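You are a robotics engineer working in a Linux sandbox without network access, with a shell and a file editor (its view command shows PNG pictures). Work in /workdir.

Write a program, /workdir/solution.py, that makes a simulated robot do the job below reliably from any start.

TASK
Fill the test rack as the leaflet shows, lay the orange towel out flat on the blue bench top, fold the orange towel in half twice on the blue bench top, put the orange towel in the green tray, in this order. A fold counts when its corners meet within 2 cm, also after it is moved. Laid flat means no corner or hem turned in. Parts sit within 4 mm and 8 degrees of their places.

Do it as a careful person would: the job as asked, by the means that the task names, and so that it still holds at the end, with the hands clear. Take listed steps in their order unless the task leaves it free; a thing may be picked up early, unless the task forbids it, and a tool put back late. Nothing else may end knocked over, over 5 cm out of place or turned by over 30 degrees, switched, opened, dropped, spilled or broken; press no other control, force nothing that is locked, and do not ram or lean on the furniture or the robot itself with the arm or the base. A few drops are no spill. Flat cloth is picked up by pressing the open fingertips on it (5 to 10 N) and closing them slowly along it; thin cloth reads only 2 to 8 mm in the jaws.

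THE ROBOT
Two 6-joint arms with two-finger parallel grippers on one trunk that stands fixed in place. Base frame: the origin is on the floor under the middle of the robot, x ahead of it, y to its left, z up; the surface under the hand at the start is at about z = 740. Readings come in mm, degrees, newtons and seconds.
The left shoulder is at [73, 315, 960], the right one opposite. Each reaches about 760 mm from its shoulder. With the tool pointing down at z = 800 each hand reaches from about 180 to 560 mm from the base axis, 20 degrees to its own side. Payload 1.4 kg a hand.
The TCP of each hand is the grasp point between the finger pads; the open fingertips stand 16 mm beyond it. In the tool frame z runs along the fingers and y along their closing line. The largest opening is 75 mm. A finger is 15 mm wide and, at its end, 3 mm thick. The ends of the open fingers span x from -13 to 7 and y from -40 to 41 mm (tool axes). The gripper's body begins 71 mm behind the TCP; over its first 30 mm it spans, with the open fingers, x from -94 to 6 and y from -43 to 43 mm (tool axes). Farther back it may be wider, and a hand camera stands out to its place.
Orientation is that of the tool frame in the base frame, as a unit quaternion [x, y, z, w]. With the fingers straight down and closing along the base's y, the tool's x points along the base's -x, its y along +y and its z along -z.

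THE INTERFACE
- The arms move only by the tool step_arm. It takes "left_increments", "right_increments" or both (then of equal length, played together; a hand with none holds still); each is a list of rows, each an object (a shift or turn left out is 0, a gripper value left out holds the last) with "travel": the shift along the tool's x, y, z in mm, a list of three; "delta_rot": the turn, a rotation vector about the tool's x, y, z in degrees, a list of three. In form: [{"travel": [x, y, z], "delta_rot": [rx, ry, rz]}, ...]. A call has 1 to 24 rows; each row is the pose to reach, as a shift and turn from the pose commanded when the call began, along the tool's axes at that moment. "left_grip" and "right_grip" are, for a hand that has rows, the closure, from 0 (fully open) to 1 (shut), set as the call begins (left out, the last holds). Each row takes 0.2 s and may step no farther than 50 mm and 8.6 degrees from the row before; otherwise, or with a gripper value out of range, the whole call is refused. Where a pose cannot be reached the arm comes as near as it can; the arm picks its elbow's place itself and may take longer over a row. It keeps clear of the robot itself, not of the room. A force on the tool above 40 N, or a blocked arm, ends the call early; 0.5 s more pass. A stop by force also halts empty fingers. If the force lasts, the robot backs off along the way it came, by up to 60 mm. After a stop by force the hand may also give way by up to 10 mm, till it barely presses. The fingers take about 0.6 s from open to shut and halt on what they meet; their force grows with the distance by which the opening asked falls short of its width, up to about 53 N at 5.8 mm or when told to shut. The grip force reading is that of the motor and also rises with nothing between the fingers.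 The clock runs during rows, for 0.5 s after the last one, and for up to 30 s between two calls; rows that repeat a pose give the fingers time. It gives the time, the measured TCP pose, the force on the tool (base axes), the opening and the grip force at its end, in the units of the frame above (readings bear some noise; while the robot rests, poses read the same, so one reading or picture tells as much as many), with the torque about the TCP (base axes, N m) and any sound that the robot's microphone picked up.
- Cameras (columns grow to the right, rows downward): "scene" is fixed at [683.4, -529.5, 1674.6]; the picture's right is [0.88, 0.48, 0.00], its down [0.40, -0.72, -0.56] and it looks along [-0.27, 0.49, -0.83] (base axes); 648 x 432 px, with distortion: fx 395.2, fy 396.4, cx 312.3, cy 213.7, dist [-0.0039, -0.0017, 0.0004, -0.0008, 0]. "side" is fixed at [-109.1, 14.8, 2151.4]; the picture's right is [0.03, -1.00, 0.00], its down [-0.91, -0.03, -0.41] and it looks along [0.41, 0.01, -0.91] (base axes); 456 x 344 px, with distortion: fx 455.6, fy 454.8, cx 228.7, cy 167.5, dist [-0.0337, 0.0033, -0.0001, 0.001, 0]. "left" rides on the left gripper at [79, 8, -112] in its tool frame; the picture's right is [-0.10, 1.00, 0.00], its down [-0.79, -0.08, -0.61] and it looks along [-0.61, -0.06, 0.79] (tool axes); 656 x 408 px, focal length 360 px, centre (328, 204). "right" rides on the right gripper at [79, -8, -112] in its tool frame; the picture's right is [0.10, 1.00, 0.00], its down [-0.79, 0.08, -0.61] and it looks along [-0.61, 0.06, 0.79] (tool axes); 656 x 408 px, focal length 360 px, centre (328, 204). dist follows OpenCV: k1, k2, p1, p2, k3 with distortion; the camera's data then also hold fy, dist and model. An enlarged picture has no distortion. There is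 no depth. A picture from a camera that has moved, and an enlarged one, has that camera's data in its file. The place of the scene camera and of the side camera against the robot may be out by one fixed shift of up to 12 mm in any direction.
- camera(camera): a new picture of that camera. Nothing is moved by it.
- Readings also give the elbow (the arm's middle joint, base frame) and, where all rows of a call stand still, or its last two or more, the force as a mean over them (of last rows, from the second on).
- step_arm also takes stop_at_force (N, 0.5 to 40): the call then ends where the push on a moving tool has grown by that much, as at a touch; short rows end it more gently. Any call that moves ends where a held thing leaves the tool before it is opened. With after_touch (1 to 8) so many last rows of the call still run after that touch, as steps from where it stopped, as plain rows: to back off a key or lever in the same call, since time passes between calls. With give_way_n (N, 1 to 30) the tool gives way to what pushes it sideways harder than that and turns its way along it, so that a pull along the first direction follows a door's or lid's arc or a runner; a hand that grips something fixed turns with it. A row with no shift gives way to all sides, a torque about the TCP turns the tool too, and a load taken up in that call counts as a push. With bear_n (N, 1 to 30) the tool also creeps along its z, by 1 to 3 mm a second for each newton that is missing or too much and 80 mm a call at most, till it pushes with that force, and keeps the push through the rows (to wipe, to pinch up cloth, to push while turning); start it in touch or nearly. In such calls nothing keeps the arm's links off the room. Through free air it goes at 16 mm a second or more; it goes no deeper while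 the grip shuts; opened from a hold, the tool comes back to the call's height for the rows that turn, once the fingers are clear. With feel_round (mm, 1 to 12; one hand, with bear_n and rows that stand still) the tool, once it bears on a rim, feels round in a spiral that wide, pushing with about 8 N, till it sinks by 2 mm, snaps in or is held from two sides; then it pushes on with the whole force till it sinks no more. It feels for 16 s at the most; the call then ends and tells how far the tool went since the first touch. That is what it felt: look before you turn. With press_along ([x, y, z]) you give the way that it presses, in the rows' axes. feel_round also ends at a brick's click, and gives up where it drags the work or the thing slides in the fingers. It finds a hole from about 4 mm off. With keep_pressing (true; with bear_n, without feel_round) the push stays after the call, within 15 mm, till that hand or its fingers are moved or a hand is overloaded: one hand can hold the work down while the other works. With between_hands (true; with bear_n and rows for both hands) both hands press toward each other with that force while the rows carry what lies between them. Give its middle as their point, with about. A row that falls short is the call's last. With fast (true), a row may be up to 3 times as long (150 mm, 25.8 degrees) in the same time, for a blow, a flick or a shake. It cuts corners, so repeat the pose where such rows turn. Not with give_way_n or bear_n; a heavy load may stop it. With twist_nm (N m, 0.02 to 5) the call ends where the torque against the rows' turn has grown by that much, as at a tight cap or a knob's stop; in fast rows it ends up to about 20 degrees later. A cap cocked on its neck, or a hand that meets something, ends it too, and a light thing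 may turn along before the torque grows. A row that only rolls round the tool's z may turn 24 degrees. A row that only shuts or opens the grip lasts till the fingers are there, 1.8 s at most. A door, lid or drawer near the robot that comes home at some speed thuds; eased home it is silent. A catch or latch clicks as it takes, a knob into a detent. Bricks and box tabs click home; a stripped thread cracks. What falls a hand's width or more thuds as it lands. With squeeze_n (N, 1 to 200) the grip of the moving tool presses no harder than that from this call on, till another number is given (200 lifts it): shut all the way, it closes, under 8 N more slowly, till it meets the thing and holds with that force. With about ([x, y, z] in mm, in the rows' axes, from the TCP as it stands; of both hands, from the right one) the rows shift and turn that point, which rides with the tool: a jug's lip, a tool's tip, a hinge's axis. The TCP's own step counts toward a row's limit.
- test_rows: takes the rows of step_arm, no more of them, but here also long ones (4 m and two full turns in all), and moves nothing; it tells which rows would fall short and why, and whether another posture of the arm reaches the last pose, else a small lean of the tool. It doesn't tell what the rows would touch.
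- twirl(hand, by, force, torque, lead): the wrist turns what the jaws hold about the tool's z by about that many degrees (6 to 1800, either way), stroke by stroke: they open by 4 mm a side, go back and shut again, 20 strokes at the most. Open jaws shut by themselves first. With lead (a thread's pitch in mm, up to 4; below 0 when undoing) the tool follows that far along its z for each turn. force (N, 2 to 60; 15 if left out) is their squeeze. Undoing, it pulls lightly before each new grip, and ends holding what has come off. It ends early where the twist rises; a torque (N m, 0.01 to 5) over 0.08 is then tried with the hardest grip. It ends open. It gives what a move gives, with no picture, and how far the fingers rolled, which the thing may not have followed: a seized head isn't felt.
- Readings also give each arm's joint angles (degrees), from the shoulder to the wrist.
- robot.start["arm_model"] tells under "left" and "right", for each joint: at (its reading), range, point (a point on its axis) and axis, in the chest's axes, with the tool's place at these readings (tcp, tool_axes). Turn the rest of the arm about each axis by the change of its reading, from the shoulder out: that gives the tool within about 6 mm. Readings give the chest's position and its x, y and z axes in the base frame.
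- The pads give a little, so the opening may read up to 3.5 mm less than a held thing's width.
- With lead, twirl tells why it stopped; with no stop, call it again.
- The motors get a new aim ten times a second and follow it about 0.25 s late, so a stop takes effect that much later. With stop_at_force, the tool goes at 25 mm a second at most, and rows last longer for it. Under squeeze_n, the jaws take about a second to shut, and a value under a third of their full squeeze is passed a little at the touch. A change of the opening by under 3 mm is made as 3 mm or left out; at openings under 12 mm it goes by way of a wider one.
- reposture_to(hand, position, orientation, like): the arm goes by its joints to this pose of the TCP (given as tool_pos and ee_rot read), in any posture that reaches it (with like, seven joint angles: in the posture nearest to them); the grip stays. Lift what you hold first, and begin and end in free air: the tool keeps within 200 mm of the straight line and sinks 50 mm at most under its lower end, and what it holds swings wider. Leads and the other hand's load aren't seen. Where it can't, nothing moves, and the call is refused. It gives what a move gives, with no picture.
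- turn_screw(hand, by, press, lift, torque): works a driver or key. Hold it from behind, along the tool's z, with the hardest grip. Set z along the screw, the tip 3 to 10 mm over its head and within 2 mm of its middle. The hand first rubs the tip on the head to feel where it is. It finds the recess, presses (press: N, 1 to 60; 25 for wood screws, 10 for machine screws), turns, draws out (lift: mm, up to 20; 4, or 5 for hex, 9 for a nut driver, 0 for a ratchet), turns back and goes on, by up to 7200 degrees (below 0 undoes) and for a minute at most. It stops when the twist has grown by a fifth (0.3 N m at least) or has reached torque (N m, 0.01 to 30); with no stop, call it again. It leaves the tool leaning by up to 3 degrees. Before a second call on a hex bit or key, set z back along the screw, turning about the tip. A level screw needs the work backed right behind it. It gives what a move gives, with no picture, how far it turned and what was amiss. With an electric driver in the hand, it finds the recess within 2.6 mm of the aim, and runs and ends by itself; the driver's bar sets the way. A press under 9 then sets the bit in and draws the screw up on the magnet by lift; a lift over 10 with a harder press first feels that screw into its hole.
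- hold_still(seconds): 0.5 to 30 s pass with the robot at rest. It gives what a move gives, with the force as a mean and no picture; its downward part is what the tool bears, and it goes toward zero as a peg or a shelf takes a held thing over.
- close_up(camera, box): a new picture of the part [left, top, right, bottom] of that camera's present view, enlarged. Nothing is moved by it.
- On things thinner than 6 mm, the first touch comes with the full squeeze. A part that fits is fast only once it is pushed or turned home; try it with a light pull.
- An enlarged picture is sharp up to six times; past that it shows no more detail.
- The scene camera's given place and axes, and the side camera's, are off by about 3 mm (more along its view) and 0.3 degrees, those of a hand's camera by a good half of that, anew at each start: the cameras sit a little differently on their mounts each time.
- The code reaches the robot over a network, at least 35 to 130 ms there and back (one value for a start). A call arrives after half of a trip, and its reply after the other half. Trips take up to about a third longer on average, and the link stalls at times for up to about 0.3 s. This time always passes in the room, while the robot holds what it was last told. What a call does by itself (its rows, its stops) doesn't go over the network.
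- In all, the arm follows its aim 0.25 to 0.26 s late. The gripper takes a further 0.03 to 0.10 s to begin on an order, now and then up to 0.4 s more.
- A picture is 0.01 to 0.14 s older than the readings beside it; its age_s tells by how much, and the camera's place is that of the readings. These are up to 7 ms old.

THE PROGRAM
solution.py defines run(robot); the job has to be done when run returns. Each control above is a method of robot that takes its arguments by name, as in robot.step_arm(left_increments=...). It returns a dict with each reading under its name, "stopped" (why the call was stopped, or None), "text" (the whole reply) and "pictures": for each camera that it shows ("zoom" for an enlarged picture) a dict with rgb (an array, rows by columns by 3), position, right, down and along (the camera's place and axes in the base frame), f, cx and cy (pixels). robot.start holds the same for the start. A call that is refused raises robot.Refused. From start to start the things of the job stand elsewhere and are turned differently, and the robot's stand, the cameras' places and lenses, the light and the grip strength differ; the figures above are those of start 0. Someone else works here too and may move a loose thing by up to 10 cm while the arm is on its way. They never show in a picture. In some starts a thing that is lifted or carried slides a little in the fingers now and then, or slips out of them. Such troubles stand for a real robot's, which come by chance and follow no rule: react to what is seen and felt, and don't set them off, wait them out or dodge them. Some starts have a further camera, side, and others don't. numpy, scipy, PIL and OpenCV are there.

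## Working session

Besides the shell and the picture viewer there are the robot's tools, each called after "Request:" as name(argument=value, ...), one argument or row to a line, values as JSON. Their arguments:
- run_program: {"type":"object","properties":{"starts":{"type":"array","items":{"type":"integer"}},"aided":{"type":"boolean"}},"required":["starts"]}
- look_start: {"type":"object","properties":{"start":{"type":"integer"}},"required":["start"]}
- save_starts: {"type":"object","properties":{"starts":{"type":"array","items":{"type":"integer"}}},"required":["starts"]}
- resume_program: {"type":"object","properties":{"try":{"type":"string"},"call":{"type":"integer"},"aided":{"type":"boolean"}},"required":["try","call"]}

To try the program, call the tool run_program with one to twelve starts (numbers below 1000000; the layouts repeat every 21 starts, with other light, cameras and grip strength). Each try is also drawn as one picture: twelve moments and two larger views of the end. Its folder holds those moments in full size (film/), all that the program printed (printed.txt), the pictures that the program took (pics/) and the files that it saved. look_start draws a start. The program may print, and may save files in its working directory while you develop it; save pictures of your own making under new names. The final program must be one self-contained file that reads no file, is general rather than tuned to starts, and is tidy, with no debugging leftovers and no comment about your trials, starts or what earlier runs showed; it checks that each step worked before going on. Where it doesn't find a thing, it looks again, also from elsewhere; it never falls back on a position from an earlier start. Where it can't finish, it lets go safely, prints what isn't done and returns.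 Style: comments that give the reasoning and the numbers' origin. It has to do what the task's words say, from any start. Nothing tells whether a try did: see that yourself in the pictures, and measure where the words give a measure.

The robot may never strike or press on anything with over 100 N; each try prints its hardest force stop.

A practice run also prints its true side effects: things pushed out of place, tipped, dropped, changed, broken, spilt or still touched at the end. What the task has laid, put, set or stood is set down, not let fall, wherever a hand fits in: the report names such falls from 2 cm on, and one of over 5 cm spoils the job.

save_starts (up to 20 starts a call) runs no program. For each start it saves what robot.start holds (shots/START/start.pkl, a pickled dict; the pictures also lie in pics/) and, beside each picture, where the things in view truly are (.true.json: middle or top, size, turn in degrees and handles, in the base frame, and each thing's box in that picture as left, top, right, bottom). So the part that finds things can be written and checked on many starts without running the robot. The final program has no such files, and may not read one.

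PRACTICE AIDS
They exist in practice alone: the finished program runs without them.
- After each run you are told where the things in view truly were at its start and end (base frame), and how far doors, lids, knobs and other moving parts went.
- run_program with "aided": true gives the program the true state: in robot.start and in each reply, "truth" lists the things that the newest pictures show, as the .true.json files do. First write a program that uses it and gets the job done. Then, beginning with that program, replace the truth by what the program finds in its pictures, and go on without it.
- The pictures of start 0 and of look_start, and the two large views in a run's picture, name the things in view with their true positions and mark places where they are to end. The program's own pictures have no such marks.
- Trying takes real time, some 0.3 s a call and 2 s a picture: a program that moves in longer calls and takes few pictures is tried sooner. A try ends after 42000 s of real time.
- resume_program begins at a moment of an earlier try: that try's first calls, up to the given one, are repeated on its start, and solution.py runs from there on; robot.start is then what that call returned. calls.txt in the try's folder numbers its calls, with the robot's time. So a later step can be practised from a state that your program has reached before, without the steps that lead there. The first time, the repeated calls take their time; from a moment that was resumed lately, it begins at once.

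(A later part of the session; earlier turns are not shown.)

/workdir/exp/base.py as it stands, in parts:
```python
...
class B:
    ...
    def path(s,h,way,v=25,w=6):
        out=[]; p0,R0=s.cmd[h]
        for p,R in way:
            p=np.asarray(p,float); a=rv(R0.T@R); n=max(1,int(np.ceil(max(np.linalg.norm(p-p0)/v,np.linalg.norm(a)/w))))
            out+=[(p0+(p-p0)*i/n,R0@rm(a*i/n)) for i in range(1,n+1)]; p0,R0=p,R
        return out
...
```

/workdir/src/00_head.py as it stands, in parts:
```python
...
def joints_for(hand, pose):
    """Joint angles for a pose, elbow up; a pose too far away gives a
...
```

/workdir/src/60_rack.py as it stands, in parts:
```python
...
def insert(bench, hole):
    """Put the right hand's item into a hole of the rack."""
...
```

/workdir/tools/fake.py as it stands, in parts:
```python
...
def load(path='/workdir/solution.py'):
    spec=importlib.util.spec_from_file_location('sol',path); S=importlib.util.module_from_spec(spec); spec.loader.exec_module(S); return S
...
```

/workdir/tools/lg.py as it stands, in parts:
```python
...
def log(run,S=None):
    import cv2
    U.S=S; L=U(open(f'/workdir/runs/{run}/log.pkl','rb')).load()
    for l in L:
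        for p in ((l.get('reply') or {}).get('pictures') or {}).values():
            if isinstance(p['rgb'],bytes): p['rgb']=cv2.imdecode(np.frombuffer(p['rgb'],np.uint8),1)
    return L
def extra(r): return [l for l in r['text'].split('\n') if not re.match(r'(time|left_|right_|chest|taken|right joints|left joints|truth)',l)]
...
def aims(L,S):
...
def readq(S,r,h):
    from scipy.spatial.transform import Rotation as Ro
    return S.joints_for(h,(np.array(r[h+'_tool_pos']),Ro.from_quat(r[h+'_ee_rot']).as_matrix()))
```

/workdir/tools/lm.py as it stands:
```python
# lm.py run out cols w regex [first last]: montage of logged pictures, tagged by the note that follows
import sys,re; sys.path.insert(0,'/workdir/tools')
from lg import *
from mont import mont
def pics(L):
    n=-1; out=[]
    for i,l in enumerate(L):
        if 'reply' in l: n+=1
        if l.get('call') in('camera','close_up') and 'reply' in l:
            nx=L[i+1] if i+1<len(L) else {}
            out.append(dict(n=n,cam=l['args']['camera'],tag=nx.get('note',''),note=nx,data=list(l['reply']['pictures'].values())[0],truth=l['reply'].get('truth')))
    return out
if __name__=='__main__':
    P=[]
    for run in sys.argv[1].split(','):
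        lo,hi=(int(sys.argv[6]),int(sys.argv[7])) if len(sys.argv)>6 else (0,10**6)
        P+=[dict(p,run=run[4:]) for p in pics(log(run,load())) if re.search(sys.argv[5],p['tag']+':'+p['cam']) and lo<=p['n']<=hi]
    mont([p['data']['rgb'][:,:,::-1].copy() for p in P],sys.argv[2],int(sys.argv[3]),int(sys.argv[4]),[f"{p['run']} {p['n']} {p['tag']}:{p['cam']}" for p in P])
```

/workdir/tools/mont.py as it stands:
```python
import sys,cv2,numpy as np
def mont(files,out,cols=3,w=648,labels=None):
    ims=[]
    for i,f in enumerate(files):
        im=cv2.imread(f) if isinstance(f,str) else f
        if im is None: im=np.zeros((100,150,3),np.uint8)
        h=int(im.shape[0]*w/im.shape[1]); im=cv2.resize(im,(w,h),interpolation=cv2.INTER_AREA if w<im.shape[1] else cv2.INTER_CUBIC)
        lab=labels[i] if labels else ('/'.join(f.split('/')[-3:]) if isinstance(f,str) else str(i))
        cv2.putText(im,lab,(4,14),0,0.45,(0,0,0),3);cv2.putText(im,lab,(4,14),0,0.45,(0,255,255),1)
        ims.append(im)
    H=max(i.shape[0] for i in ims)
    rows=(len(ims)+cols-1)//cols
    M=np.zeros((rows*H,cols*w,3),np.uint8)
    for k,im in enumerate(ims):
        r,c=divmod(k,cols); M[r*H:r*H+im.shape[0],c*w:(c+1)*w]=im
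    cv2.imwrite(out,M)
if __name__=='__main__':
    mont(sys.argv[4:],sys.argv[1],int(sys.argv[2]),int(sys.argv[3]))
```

```bash
cd /workdir
cat > tools/e1.py <<'EOF'
import sys; sys.path.insert(0,'/workdir/tools')
from lg import *
S=load()
for s in sys.argv[2].split(','):
    L=log(f'{sys.argv[1]}_start{s}',S); n=-1
    for l,aim,rows in aims(L,S):
        if 'reply' in l: n+=1
        if 'refused' in l: print(s,n,'REFUSED',l['refused'][:100],l['args'].get('hand'),np.array(l['args'].get('position',[0])))
        if 'reply' in l and 'text' in l['reply'] and ('out of reach' in l['reply']['text'] or l['reply'].get('stopped') or 'would meet' in l['reply']['text']):
            print(s,n,l['call'],[x[:260] for x in extra(l['reply'])][:3])
            for h in rows: print('   ',h,rows[h][0][0],'->',rows[h][-1][0],S.joints_for(h,rows[h][-1]),'read',np.array(l['reply'][h+'_tool_pos']),readq(S,l['reply'],h))
EOF
python3 tools/e1.py 016 86,87,89,90,100 2>&1 | cut -c1-420 | head -70
```

```text
86 139 step_arm ['left hand out of reach, approached as far as the arm can: row 7 (row 7: the arm would meet the other arm; short by 19.0 mm and 5.0 degrees)']
    left [284.8 355.6 967.8] -> [ 356.   245.5 1019.1] [-10.2   4.5  90.   73.8  -7.7 -29.1] read [ 338.2  281.7 1001.9] [ -6.7   0.7  98.   72.8  -5.3 -42.5]
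86 140 step_arm ['left hand out of reach, approached as far as the arm can: row 1 (row 1: the arm would meet the other arm; short by 3.0 mm and 1.0 degrees)']
    left [ 356.   245.5 1019.1] -> [ 358.1  242.7 1018.4] [-10.3   5.6  89.1  74.2  -8.3 -28.8] read [ 338.1  281.5 1001.9] [ -6.7   0.7  97.9  72.8  -5.4 -42.3]
86 232 step_arm ['right hand out of reach, approached as far as the arm can: row 2 (row 2: the arm would meet the other arm; short by 21.0 mm and 0.0 degrees)']
    right [380.8 -21.9 779. ] -> [380.9 -21.7 881. ] [40.6 49.3 57.1 74.6 -1.7 -9.6] read [376.9 -19.8 817.8] [40.9 53.3 64.7 64.4 -0.9 -9.6]
87 99 step_arm ['right hand out of reach, approached as far as the arm can: row 1 (row 1: the arm would meet the other arm; short by 23.0 mm and 1.0 degrees)']
    left [377.6 244.  931.1] -> [ 246.9  228.7 1014.2] [-28.1 -10.  105.6  81.8   0.2 -34. ] read [368.3 239.1 936.3] [-13.3  18.5  92.8  68.3  -1.1 -19.5]
    right [404.4  72.1 790.9] -> [ 243.    37.4 1016.9] [61.5 25.9 63.2 79.5 -0.1 -0.5] read [401.2  67.9 784.1] [48.1 62.2 54.1 54.   3.9 26.3]
87 100 step_arm ['left hand out of reach, approached as far as the arm can: row 1 (row 1: the arm would meet the other arm; short by 13.0 mm and 0.0 degrees)', 'stops so far: 1', 'stopped in row 2 (left hand): the arm was blocked (arm near the other arm); the commanded pose is now the measured one']
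    left [ 246.9  228.7 1014.2] -> [249.1 228.8 857.3] [-28.6  -2.4 136.   44.2   1.3 -33.4] read [366.5 239.4 934.6] [-13.2  18.6  93.1  68.3  -1.3 -19.4]
    right [ 243.    37.4 1016.9] -> [ 243.7   41.2 1026.2] [62.6 32.8 50.4 89.2 -2.7 -1.8] read [400.5  66.5 783.6] [48.1 62.1 54.4 54.   3.8 26.1]
87 103 step_arm ['right hand out of reach, approached as far as the arm can: row 1 (row 1: the arm would meet the other arm; short by 6.0 mm and 1.0 degrees)', 'stops so far: 1']
    right [ 243.7   41.2 1026.2] -> [ 244.3   43.9 1031.9] [63.1 33.8 47.4 90.7 -3.7 -2.5] read [400.7  66.4 783.6] [48.  62.1 54.3 54.   3.8 26.1]
87 104 step_arm ['right hand out of reach, approached as far as the arm can: row 1 (row 1: the arm would meet the other arm; short by 35.0 mm and 1.0 degrees)', 'stops so far: 1']
    right [ 244.3   43.9 1031.9] -> [ 242.1   46.5 1108.7] [ 63.2  44.7  13.8 115.   -2.9  -2.8] read [400.7  66.4 783.7] [48.  62.1 54.3 54.1  3.8 26.1]
87 105 step_arm ['stops so far: 2', 'stopped in row 1 (left hand): the arm was blocked (arm near the other arm); the commanded pose is now the measured one']
    left [246.8 227.1 848.4] -> [282.3 578.7 930.9] [ 49.5  25.4  84.   67.7  -2.  -23.9] read [365.9 237.6 933.8] [-13.5  18.7  93.2  68.3  -1.4 -19.3]
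87 106 step_arm ['right hand out of reach, approached as far as the arm can: row 1 (row 1: the arm would meet the other arm; short by 40.0 mm and 1.0 degrees)', 'stops so far: 2']
    right [ 242.1   46.5 1108.7] -> [  21.3 -494.5 1339.5] [-94.2  16.1  13.8 143.9   2.8  47.6] read [399.8  65.7 783.7] [48.1 62.2 54.1 54.5  3.7 26.1]
87 141 step_arm ['right hand out of reach, approached as far as the arm can: row 9 (row 9: the arm would meet the other arm; short by 11.0 mm and 4.0 degrees)', 'stops so far: 2']
    left [377.7 245.5 931.1] -> [ 252.2  222.9 1013.8] [-28.9  -9.6 105.2  80.4   0.4 -33.2] read [302.4 228.9 996. ] [-20.3   3.3  97.4  78.4  -1.  -27.5]
    right [485.7 112.3 793.7] -> [ 240.8   37.5 1017. ] [61.8 26.9 61.7 81.  -0.1 -0.7] read [352.9  73.3 986. ] [49.9 43.3 42.9 77.2 13.4 31.1]
87 142 step_arm ['right hand out of reach, approached as far as the arm can: row 1 (row 1: the arm would meet the other arm; short by 33.0 mm and 3.0 degrees)', 'stops so far: 2']
    left [ 252.2  222.9 1013.8] -> [260.9 222.7 799.3] [-28.8   9.1 140.3  27.8   1.7 -33.3] read [296.2 230.  974. ] [-20.9   2.4 103.5  73.8  -0.5 -27.3]
    right [ 240.8   37.5 1017. ] -> [233.    8.3 812.4] [62.2 43.9 84.9 59.5 -3.6 -1.5] read [351.7  70.8 985.6] [49.9 43.3 43.  77.8 13.1 30.8]
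87 145 step_arm ['right hand out of reach, approached as far as the arm can: row 1 (row 1: the arm would meet the other arm; short by 6.0 mm and 0.0 degrees)', 'stops so far: 2']
    right [233.    8.3 812.4] -> [236.    8.7 804.9] [62.  45.2 84.5 58.8 -4.1 -1.7] read [350.8  70.8 985.5] [50.  43.5 42.6 78.1 12.7 29.7]
87 182 step_arm ['right hand out of reach, approached as far as the arm can: row 3 (row 3: the arm would meet the other arm; short by 12.0 mm and 1.0 degrees)', 'stops so far: 2']
    left [476.7 -31.8 792. ] -> [ 247.7  217.3 1014.1] [-30.2  -8.4 104.3  81.6   0.4 -29.9] read [444.9   5.5 882.5] [-35.2  47.1  59.6  65.4 -20.4 -70.6]
    right [ 376.3 -139.3  929.7] -> [ 243.4   54.1 1008.6] [62.5 31.9 56.1 82.4 -0.1 -1.4] read [ 357.7 -111.1  944. ] [31.9 25.6 80.9 71.   1.7  2.5]
87 183 step_arm ['left hand out of reach, approached as far as the arm can: row 1 (row 1: the arm would meet the other arm; short by 19.0 mm and 3.0 degrees)', 'stops so far: 2']
    left [ 247.7  217.3 1014.1] -> [234.7 238.2 919.2] [-33.7   7.3 117.5  72.8   9.5 -24.5] read [440.5  11.2 878.7] [-35.4  47.2  60.1  66.3 -19.1 -69.7]
    right [ 243.4   54.1 1008.6] -> [247.7  77.2 842.8] [64.  39.9 81.3 50.5 -1.9 -3.1] read [ 356.  -111.9  929.6] [32.  25.8 84.  68.1  1.3  1.9]
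87 186 step_arm ['right hand out of reach, approached as far as the arm can: row 1 (row 1: the arm would meet the other arm; short by 9.0 mm and 1.0 degrees)', 'stops so far: 2']
    right [247.7  77.2 842.8] -> [247.2  77.7 833. ] [64.2 41.9 80.3 50.8 -2.5 -3.7] read [ 365.4 -125.5  928.4] [31.2 25.8 84.3 67.5 -2.9  0.5]
87 188 step_arm ['left hand out of reach, approached as far as the arm can: row 1 (row 1: the arm would meet the other arm; short by 44.0 mm and 0.0 degrees)', 'stops so far: 2']
    left [233.3 237.5 914.7] -> [ -86.8  356.  1287.3] [-170.4    6.    13.8  152.6  -39.4 -130.3] read [432.9  30.2 877.3] [-34.7  47.3  60.2  70.2 -17.2 -69.9]
87 189 step_arm ['right hand out of reach, approached as far as the arm can: row 1 (row 1: the arm would meet the other arm; short by 25.0 mm and 1.0 degrees)', 'stops so far: 2']
    right [247.2  77.7 833. ] -> [ 328.2 -399.1  890.2] [-24.    9.6 114.4  49.2   5.4  -3.4] read [ 365.2 -125.6  928.1] [31.2 25.8 84.3 67.6 -2.9  0.5]
87 192 step_arm ['left hand out of reach, approached as far as the arm can: row 3 (row 3: the arm would meet the other arm; short by 19.0 mm and 2.0 degrees)', 'stops so far: 2']
    left [ -86.8  356.  1287.3] -> [ 115.3  343.3 1284.8] [ -25.7   12.6   13.8  189.3   12.  -138.8] read [438.8  39.3 908.2] [-34.1  47.3  53.2  77.3 -14.9 -69.1]
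87 193 step_arm ['left hand out of reach, approached as far as the arm can: row 1 (row 1: the arm would meet the other arm; short by 7.0 mm and 1.0 degrees)', 'stops so far: 2']
    left [ 115.3  343.3 1284.8] -> [ 113.   339.9 1289.9] [ -26.4   12.2   13.8  189.2   10.6 -138.6] read [438.3  39.6 908.3] [-34.2  47.2  53.2  77.4 -14.9 -69.1]
87 197 step_arm ['left hand out of reach, approached as far as the arm can: row 1 (row 1: the arm would meet the other arm; short by 14.0 mm and 1.0 degrees)', 'stops so far: 2']
    left [ 113.   339.9 1289.9] -> [ 524.6  564.1 1409.8] [ 17.9  39.3  13.8 131.   25.7 -66.7] read [440.4  21.1 933.5] [-34.9  47.2  47.5  79.5 -17.6 -68.8]
89 100 step_arm ['right hand out of reach, approached as far as the arm can: row 12 (row 12: the arm would meet the other arm; short by 18.0 mm and 7.0 degrees)']
    right [ 271.2  -89.5 1019.6] -> [389.6  -2.2 858.6] [46.9 51.2 58.9 72.3  0.1 57.4] read [373.8 -20.  889.8] [46.5 42.6 66.9 70.  -2.  42.2]
89 101 step_arm ['left hand out of reach, approached as far as the arm can: row 3 (row 3: the arm would meet the other arm; short by 4.0 mm and 0.0 degrees)']
    left [383.6 181.4 931.9] -> [380.2 182.7 781. ] [-21.3  36.1 104.4  37.8   0.2  -8.4] read [379.8 178.8 862.5] [-21.6  27.5  97.2  53.4  -0.5  -8.3]
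89 138 step_arm ['right hand out of reach, approached as far as the arm can: row 4 (row 4: the arm would meet the other arm; short by 13.0 mm and 1.0 degrees)']
    left [383.4 182.2 931.1] -> [ 253.1  141.  1014.5] [-42.9   2.3  94.1  81.    0.6 -17.5] read [356.7 169.2 964.2] [-24.8  18.7  85.9  72.9  -0.6  -9.5]
    right [428.9  69.9 783.5] -> [ 260.1  -15.8 1013.6] [56.4 22.3 69.5 82.5 -1.2  7.9] read [397.8  49.8 891.1] [43.6 40.8 69.5 51.8 16.8 41.5]
89 139 step_arm ['left hand out of reach, approached as far as the arm can: row 1 (row 1: the arm would meet the other arm; short by 21.0 mm and 1.0 degrees)', 'right hand out of reach, approached as far as the arm can: row 1 (row 1: the arm would meet the other arm; short by 9.0 mm and 2.0 degrees)', 'stops so far: 1']
    left [ 253.1  141.  1014.5] -> [252.3 145.1 831.3] [-43.3  12.  127.2  39.    2.2 -17.1] read [355.1 168.5 963.8] [-24.9  18.8  85.9  73.1  -0.7  -9. ]
    right [ 260.1  -15.8 1013.6] -> [253.4 -42.1 907.1] [57.4 38.7 75.1 83.3 -6.7  6.2] read [396.2  47.4 890.3] [43.6 40.8 69.5 52.5 16.5 41.3]
89 140 step_arm ['left hand out of reach, approached as far as the arm can: row 1 (row 1: the arm would meet the other arm; short by 4.0 mm and 1.0 degrees)', 'stops so far: 1']
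    left [252.3 145.1 831.3] -> [250.3 144.3 823.5] [-43.8  13.8 127.2  38.2   2.4 -16.5] read [359.9 179.5 964. ] [-23.9  18.8  86.   73.    1.6  -8.7]
89 142 step_arm ['right hand out of reach, approached as far as the arm can: row 1 (row 1: the arm would meet the other arm; short by 5.0 mm and 1.0 degrees)', 'stops so far: 1']
    right [253.4 -42.1 907.1] -> [256.7 -42.5 902.2] [57.2 39.3 75.3 82.5 -7.4  6.2] read [390.5  39.5 887.9] [43.5 40.8 69.7 54.6 16.5 41.7]
89 170 step_arm ['right hand out of reach, approached as far as the arm can: row 4 (row 4: the arm would meet the other arm; short by 22.0 mm and 0.0 degrees)', 'stops so far: 1']
    right [ 386.1 -150.   929.3] -> [ 381.5 -152.2  778.3] [26.3 42.7 94.3 46.1 -1.3  8.3] read [ 380.2 -144.6  854.8] [26.8 35.  88.  59.4  0.2  7.8]
89 173 step_arm ['right hand out of reach, approached as far as the arm can: row 1 (row 1: the arm would meet the other arm; short by 10.0 mm and 1.0 degrees)', 'stops so far: 1']
    right [ 381.5 -152.2  778.3] -> [ 380.4 -158.   770.1] [25.9 44.1 94.3 45.8 -1.9  8.8] read [ 382.  -146.8  854.4] [26.7 35.1 88.  59.2 -0.7  7.8]
89 216 step_arm ['left hand out of reach, approached as far as the arm can: row 2 (row 2: the arm would meet the other arm; short by 8.0 mm and 1.0 degrees)', 'stops so far: 1']
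    left [383.1 182.6 931. ] -> [ 254.4  166.8 1014. ] [-38.7  -1.2  97.7  80.8   0.6 -21.5] read [373.6 177.3 939.9] [-22.3  21.9  87.1  68.5  -0.4  -9. ]
    right [367.1   2.3 785. ] -> [ 258.   -38.8 1012.4] [54.4 17.3 76.5 80.5 -0.5 10. ] read [363.6  -1.2 845.5] [50.6 41.6 78.8 59.3 -1.1 70.5]
89 217 step_arm ['right hand out of reach, approached as far as the arm can: row 1 (row 1: the arm would meet the other arm; short by 10.0 mm and 1.0 degrees)', 'stops so far: 1']
    left [ 254.4  166.8 1014. ] -> [253.4 172.4 853.8] [-38.8   5.9 128.4  44.    2.1 -21.1] read [369.2 178.1 922.8] [-22.5  22.   91.   65.1  -0.4  -8.9]
    right [ 258.   -38.8 1012.4] -> [258.1 -29.  943.3] [53.8 19.5 89.3 66.5  2.8 10.4] read [358.8  -3.5 845.5] [50.8 41.7 78.8 60.3 -0.9 69.7]
```

```bash
cd /workdir; python3 tools/lm.py 016_start104 v/p.png 5 380 '.' ; cat src/50_bench.py | sed -n 1,140p
```

```text
# ---------------------------------------------------------------- the bench

CELL = 5.0
CELLS = grid((100, 1100), (-750, 950), CELL)    # the map covers more than the arms reach
PARKED = {hand: (np.array([230.0, 560 * side, 1000]), tool_axes(55 * side)) for hand, side in SIDE.items()}
RACK_BOX = np.array([[*-RACK_HALF, BENCH_Z - RACK_TOP], [*RACK_HALF, 0]])
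RACK_CORNERS = flat(RACK_HALF * [(-1, -1), (-1, 1), (1, 1), (1, -1)], 0)
TRAY_TOP = BENCH_Z + 30
LEAFLET_HEIGHT, LEAFLET_SLOPE = 275.0, 0.2   # it stands like a tent, its front leaning back


def cell_of(points):
    index = np.rint((np.asarray(points)[..., :2] - CELLS[0, 0]) / CELL).astype(int)
    return tuple(np.moveaxis(np.clip(index, 0, np.array(CELLS.shape[:2]) - 1), -1, 0))


def largest_patch(mask):
    labels, count = ndimage.label(mask)
    return labels == np.bincount(labels.ravel(), minlength=2)[1:].argmax() + 1


def on_map(picture, colour, z=BENCH_Z):
    """The cells at which a picture shows this colour, at the height z."""
    points = flat(CELLS, z)
    return (sample(picture.colours[colour], picture.project(points)) > 0.5) & picture.sees(points)


@functools.cache
def viewpoints(hand):
    """Poses above the bench from which a hand may look at it."""
    poses = [(at_height(shoulder(hand) + radius * rot_z(swing_angle)[:, 0], z), tool_axes(swing_angle + roll, lean))
             for swing_angle in SIDE[hand] * np.arange(-70, 51, 12) for radius in (230, 300, 370, 440, 510)
             for z in (900, 960, 1020, 1090) for roll in range(-90, 91, 30) for lean in (0, 15, 30, 45)]
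    poses = [pose for pose in poses if within_range(joints_for(hand, pose), 6) and joints_for(hand, pose)[1] > -25]
    return np.array([pose[0] for pose in poses]), np.array([pose[1] for pose in poses])


class Bench:
    """What is known of the things on the bench, and moves that keep off them."""

    def __init__(self, rig):
        self.rig = rig
        self.rack = None
        self.items = []         # standing loose
        self.racked = {}        # by their holes, with their poses in the rack's frame
        self.tray = None        # as a box
        # The pose of the middle of the leaflet's front foot, and half its width.
        # Until the far part of the bench has been seen, all of it counts as taken.
        self.leaflet = (np.array([570, 0, BENCH_Z]), np.eye(3)), 900
        self.blue, self.green, self.towel = np.zeros((3,) + CELLS.shape[:2], bool)

    # -- looking

    @property
    def top(self):
        """The cells of the bench top: the hull of the blue that has been seen."""
        cells = np.argwhere(largest_patch(ndimage.binary_opening(self.blue, iterations=3)))
        top = np.zeros(self.blue.shape, np.uint8)
        return cv2.fillConvexPoly(top, cv2.convexHull(np.int32(cells[:, ::-1])), 1) > 0

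    def note_furniture(self, picture):
        """Add a picture to the maps of the bench, the tray and the towel."""
        self.blue |= on_map(picture, "bench")
        self.green |= on_map(picture, "green", BENCH_Z + 3) & on_map(picture, "green", TRAY_TOP - 3)
        self.towel = (self.towel | on_map(picture, "orange")) & ~on_map(picture, "bench")
        if self.green.sum() * CELL ** 2 > 10000:
            cells = CELLS[largest_patch(self.green)]
            self.tray = np.array([flat(cells.min(0) - CELL), flat(cells.max(0) + CELL, TRAY_TOP)])

    def place_leaflet(self):
        """The leaflet stands on the largest part of the top that no picture shows bare."""
        covered = self.top & ~ndimage.binary_opening(self.blue) & ~ndimage.binary_dilation(self.towel | self.green)
        covered = largest_patch(ndimage.binary_opening(covered & (CELLS[..., 0] > 450), iterations=5))
        if covered.any():
            front = CELLS[covered.argmax(0), range(covered.shape[1])][covered.any(0)]
            axes = rot_z(-np.degrees(np.arctan(np.median(np.divide(*(front[10:] - front[:-10]).T)))))
            local = flat(CELLS[covered]) @ axes
            foot = local[local[:, 0] < local[:, 0].min() + 100]
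            low, high = foot.min(0) - CELL, foot.max(0) + CELL
            self.leaflet = (axes @ [low[0], (low[1] + high[1]) / 2, BENCH_Z], axes), (high[1] - low[1]) / 2 + 10

    def leaflet_distance(self, points):
        local = placed(inverse(self.leaflet[0]), points)
        local[..., 0] -= LEAFLET_SLOPE * np.maximum(local[..., 2], 0)
        return box_distance(local, np.array([[0, -self.leaflet[1], -99], [999, self.leaflet[1], LEAFLET_HEIGHT]]))

    def note_items(self, picture):
        """Bring the list of loose items up to date; returns those in this picture."""
        near = (norm(flat(CELLS) - picture.pose[0]) < 2.0 * (picture.pose[0][2] - BENCH_Z)) & picture.sees(flat(CELLS, 775))
        near &= ndimage.binary_dilation(self.top, iterations=2)
        if not near.any():
            return []
        found = find_items(picture, grid(*zip(CELLS[near].min(0), CELLS[near].max(0) + CELL), 2.5))
        found = [item for item in found if near[cell_of(item.place)]
                 and box_distance(placed(inverse(self.rack), item.place), RACK_BOX) > 5]

        def stale(old):
            axis = old.place + np.outer([0.5, 0.9], old.kind.height * UP)
            gone = (sample(picture.colours["bench"], picture.project([axis])) > 0.5) & picture.sees(axis[None])
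            return gone.all() or any(norm(new.place - old.place) < 18 or old.kind is new.kind is not VIAL
                                     for new in found)

        self.items = [old for old in self.items if not stale(old)] + found
        return found

    def views(self, hand, points, farthest, flattest):
        """For each of the hand's viewpoints, which of the points it shows from
        no farther than `farthest` and no flatter than the angle `flattest`."""
        arm, (places, axes) = self.rig.arms[hand], viewpoints(hand)
        rays = points - (places + axes @ arm.true_mount[0])[:, None]
        pixels = arm.view.project(rays @ (axes @ arm.true_mount[1]), (np.zeros(3), np.eye(3)))
        return (arm.view.shows(pixels, 15) & (sample(arm.view.hidden, pixels) == 0) & (norm(rays) < farthest)
                & (-unit(rays)[..., 2] > np.sin(np.radians(flattest))))

    def go_to_view(self, hand, scores):
        """Go to the best of the hand's viewpoints that is clear; returns its number."""
        places, axes = viewpoints(hand)
        for best in np.argsort(-scores)[:min(400, (scores > 0).sum())]:
            pose = places[best], axes[best]
            if self.rig.arms[hand].reaches(pose, 2) and self.room(hand, pose) > 35:
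                self.travel(hand, pose, MAX_OPENING)
                return best
        return None

    def survey(self, hand, done):
        """Look over the part of the bench within the hand's reach, view by
        view, until done() or all has been seen."""
        within = (norm(CELLS - shoulder(hand)[:2]) < 640) & (CELLS[..., 1] * SIDE[hand] > -60)
        points = flat(CELLS[::6, ::6][(self.top & within)[::6, ::6]], BENCH_Z + 30)
        seen, wanted = self.views(hand, points, 560, 42), np.ones(len(points))
        for _ in range(8):
            distance = norm(viewpoints(hand)[0] - self.rig.arms[hand].goal[0])
            best = self.go_to_view(hand, seen @ wanted - 1.5 - distance / 100)
            if best is None:
                return
            picture = self.rig.look(hand)
            note("survey")  # DEV
            self.note_furniture(picture)
            self.note_items(picture)
            if done():
```

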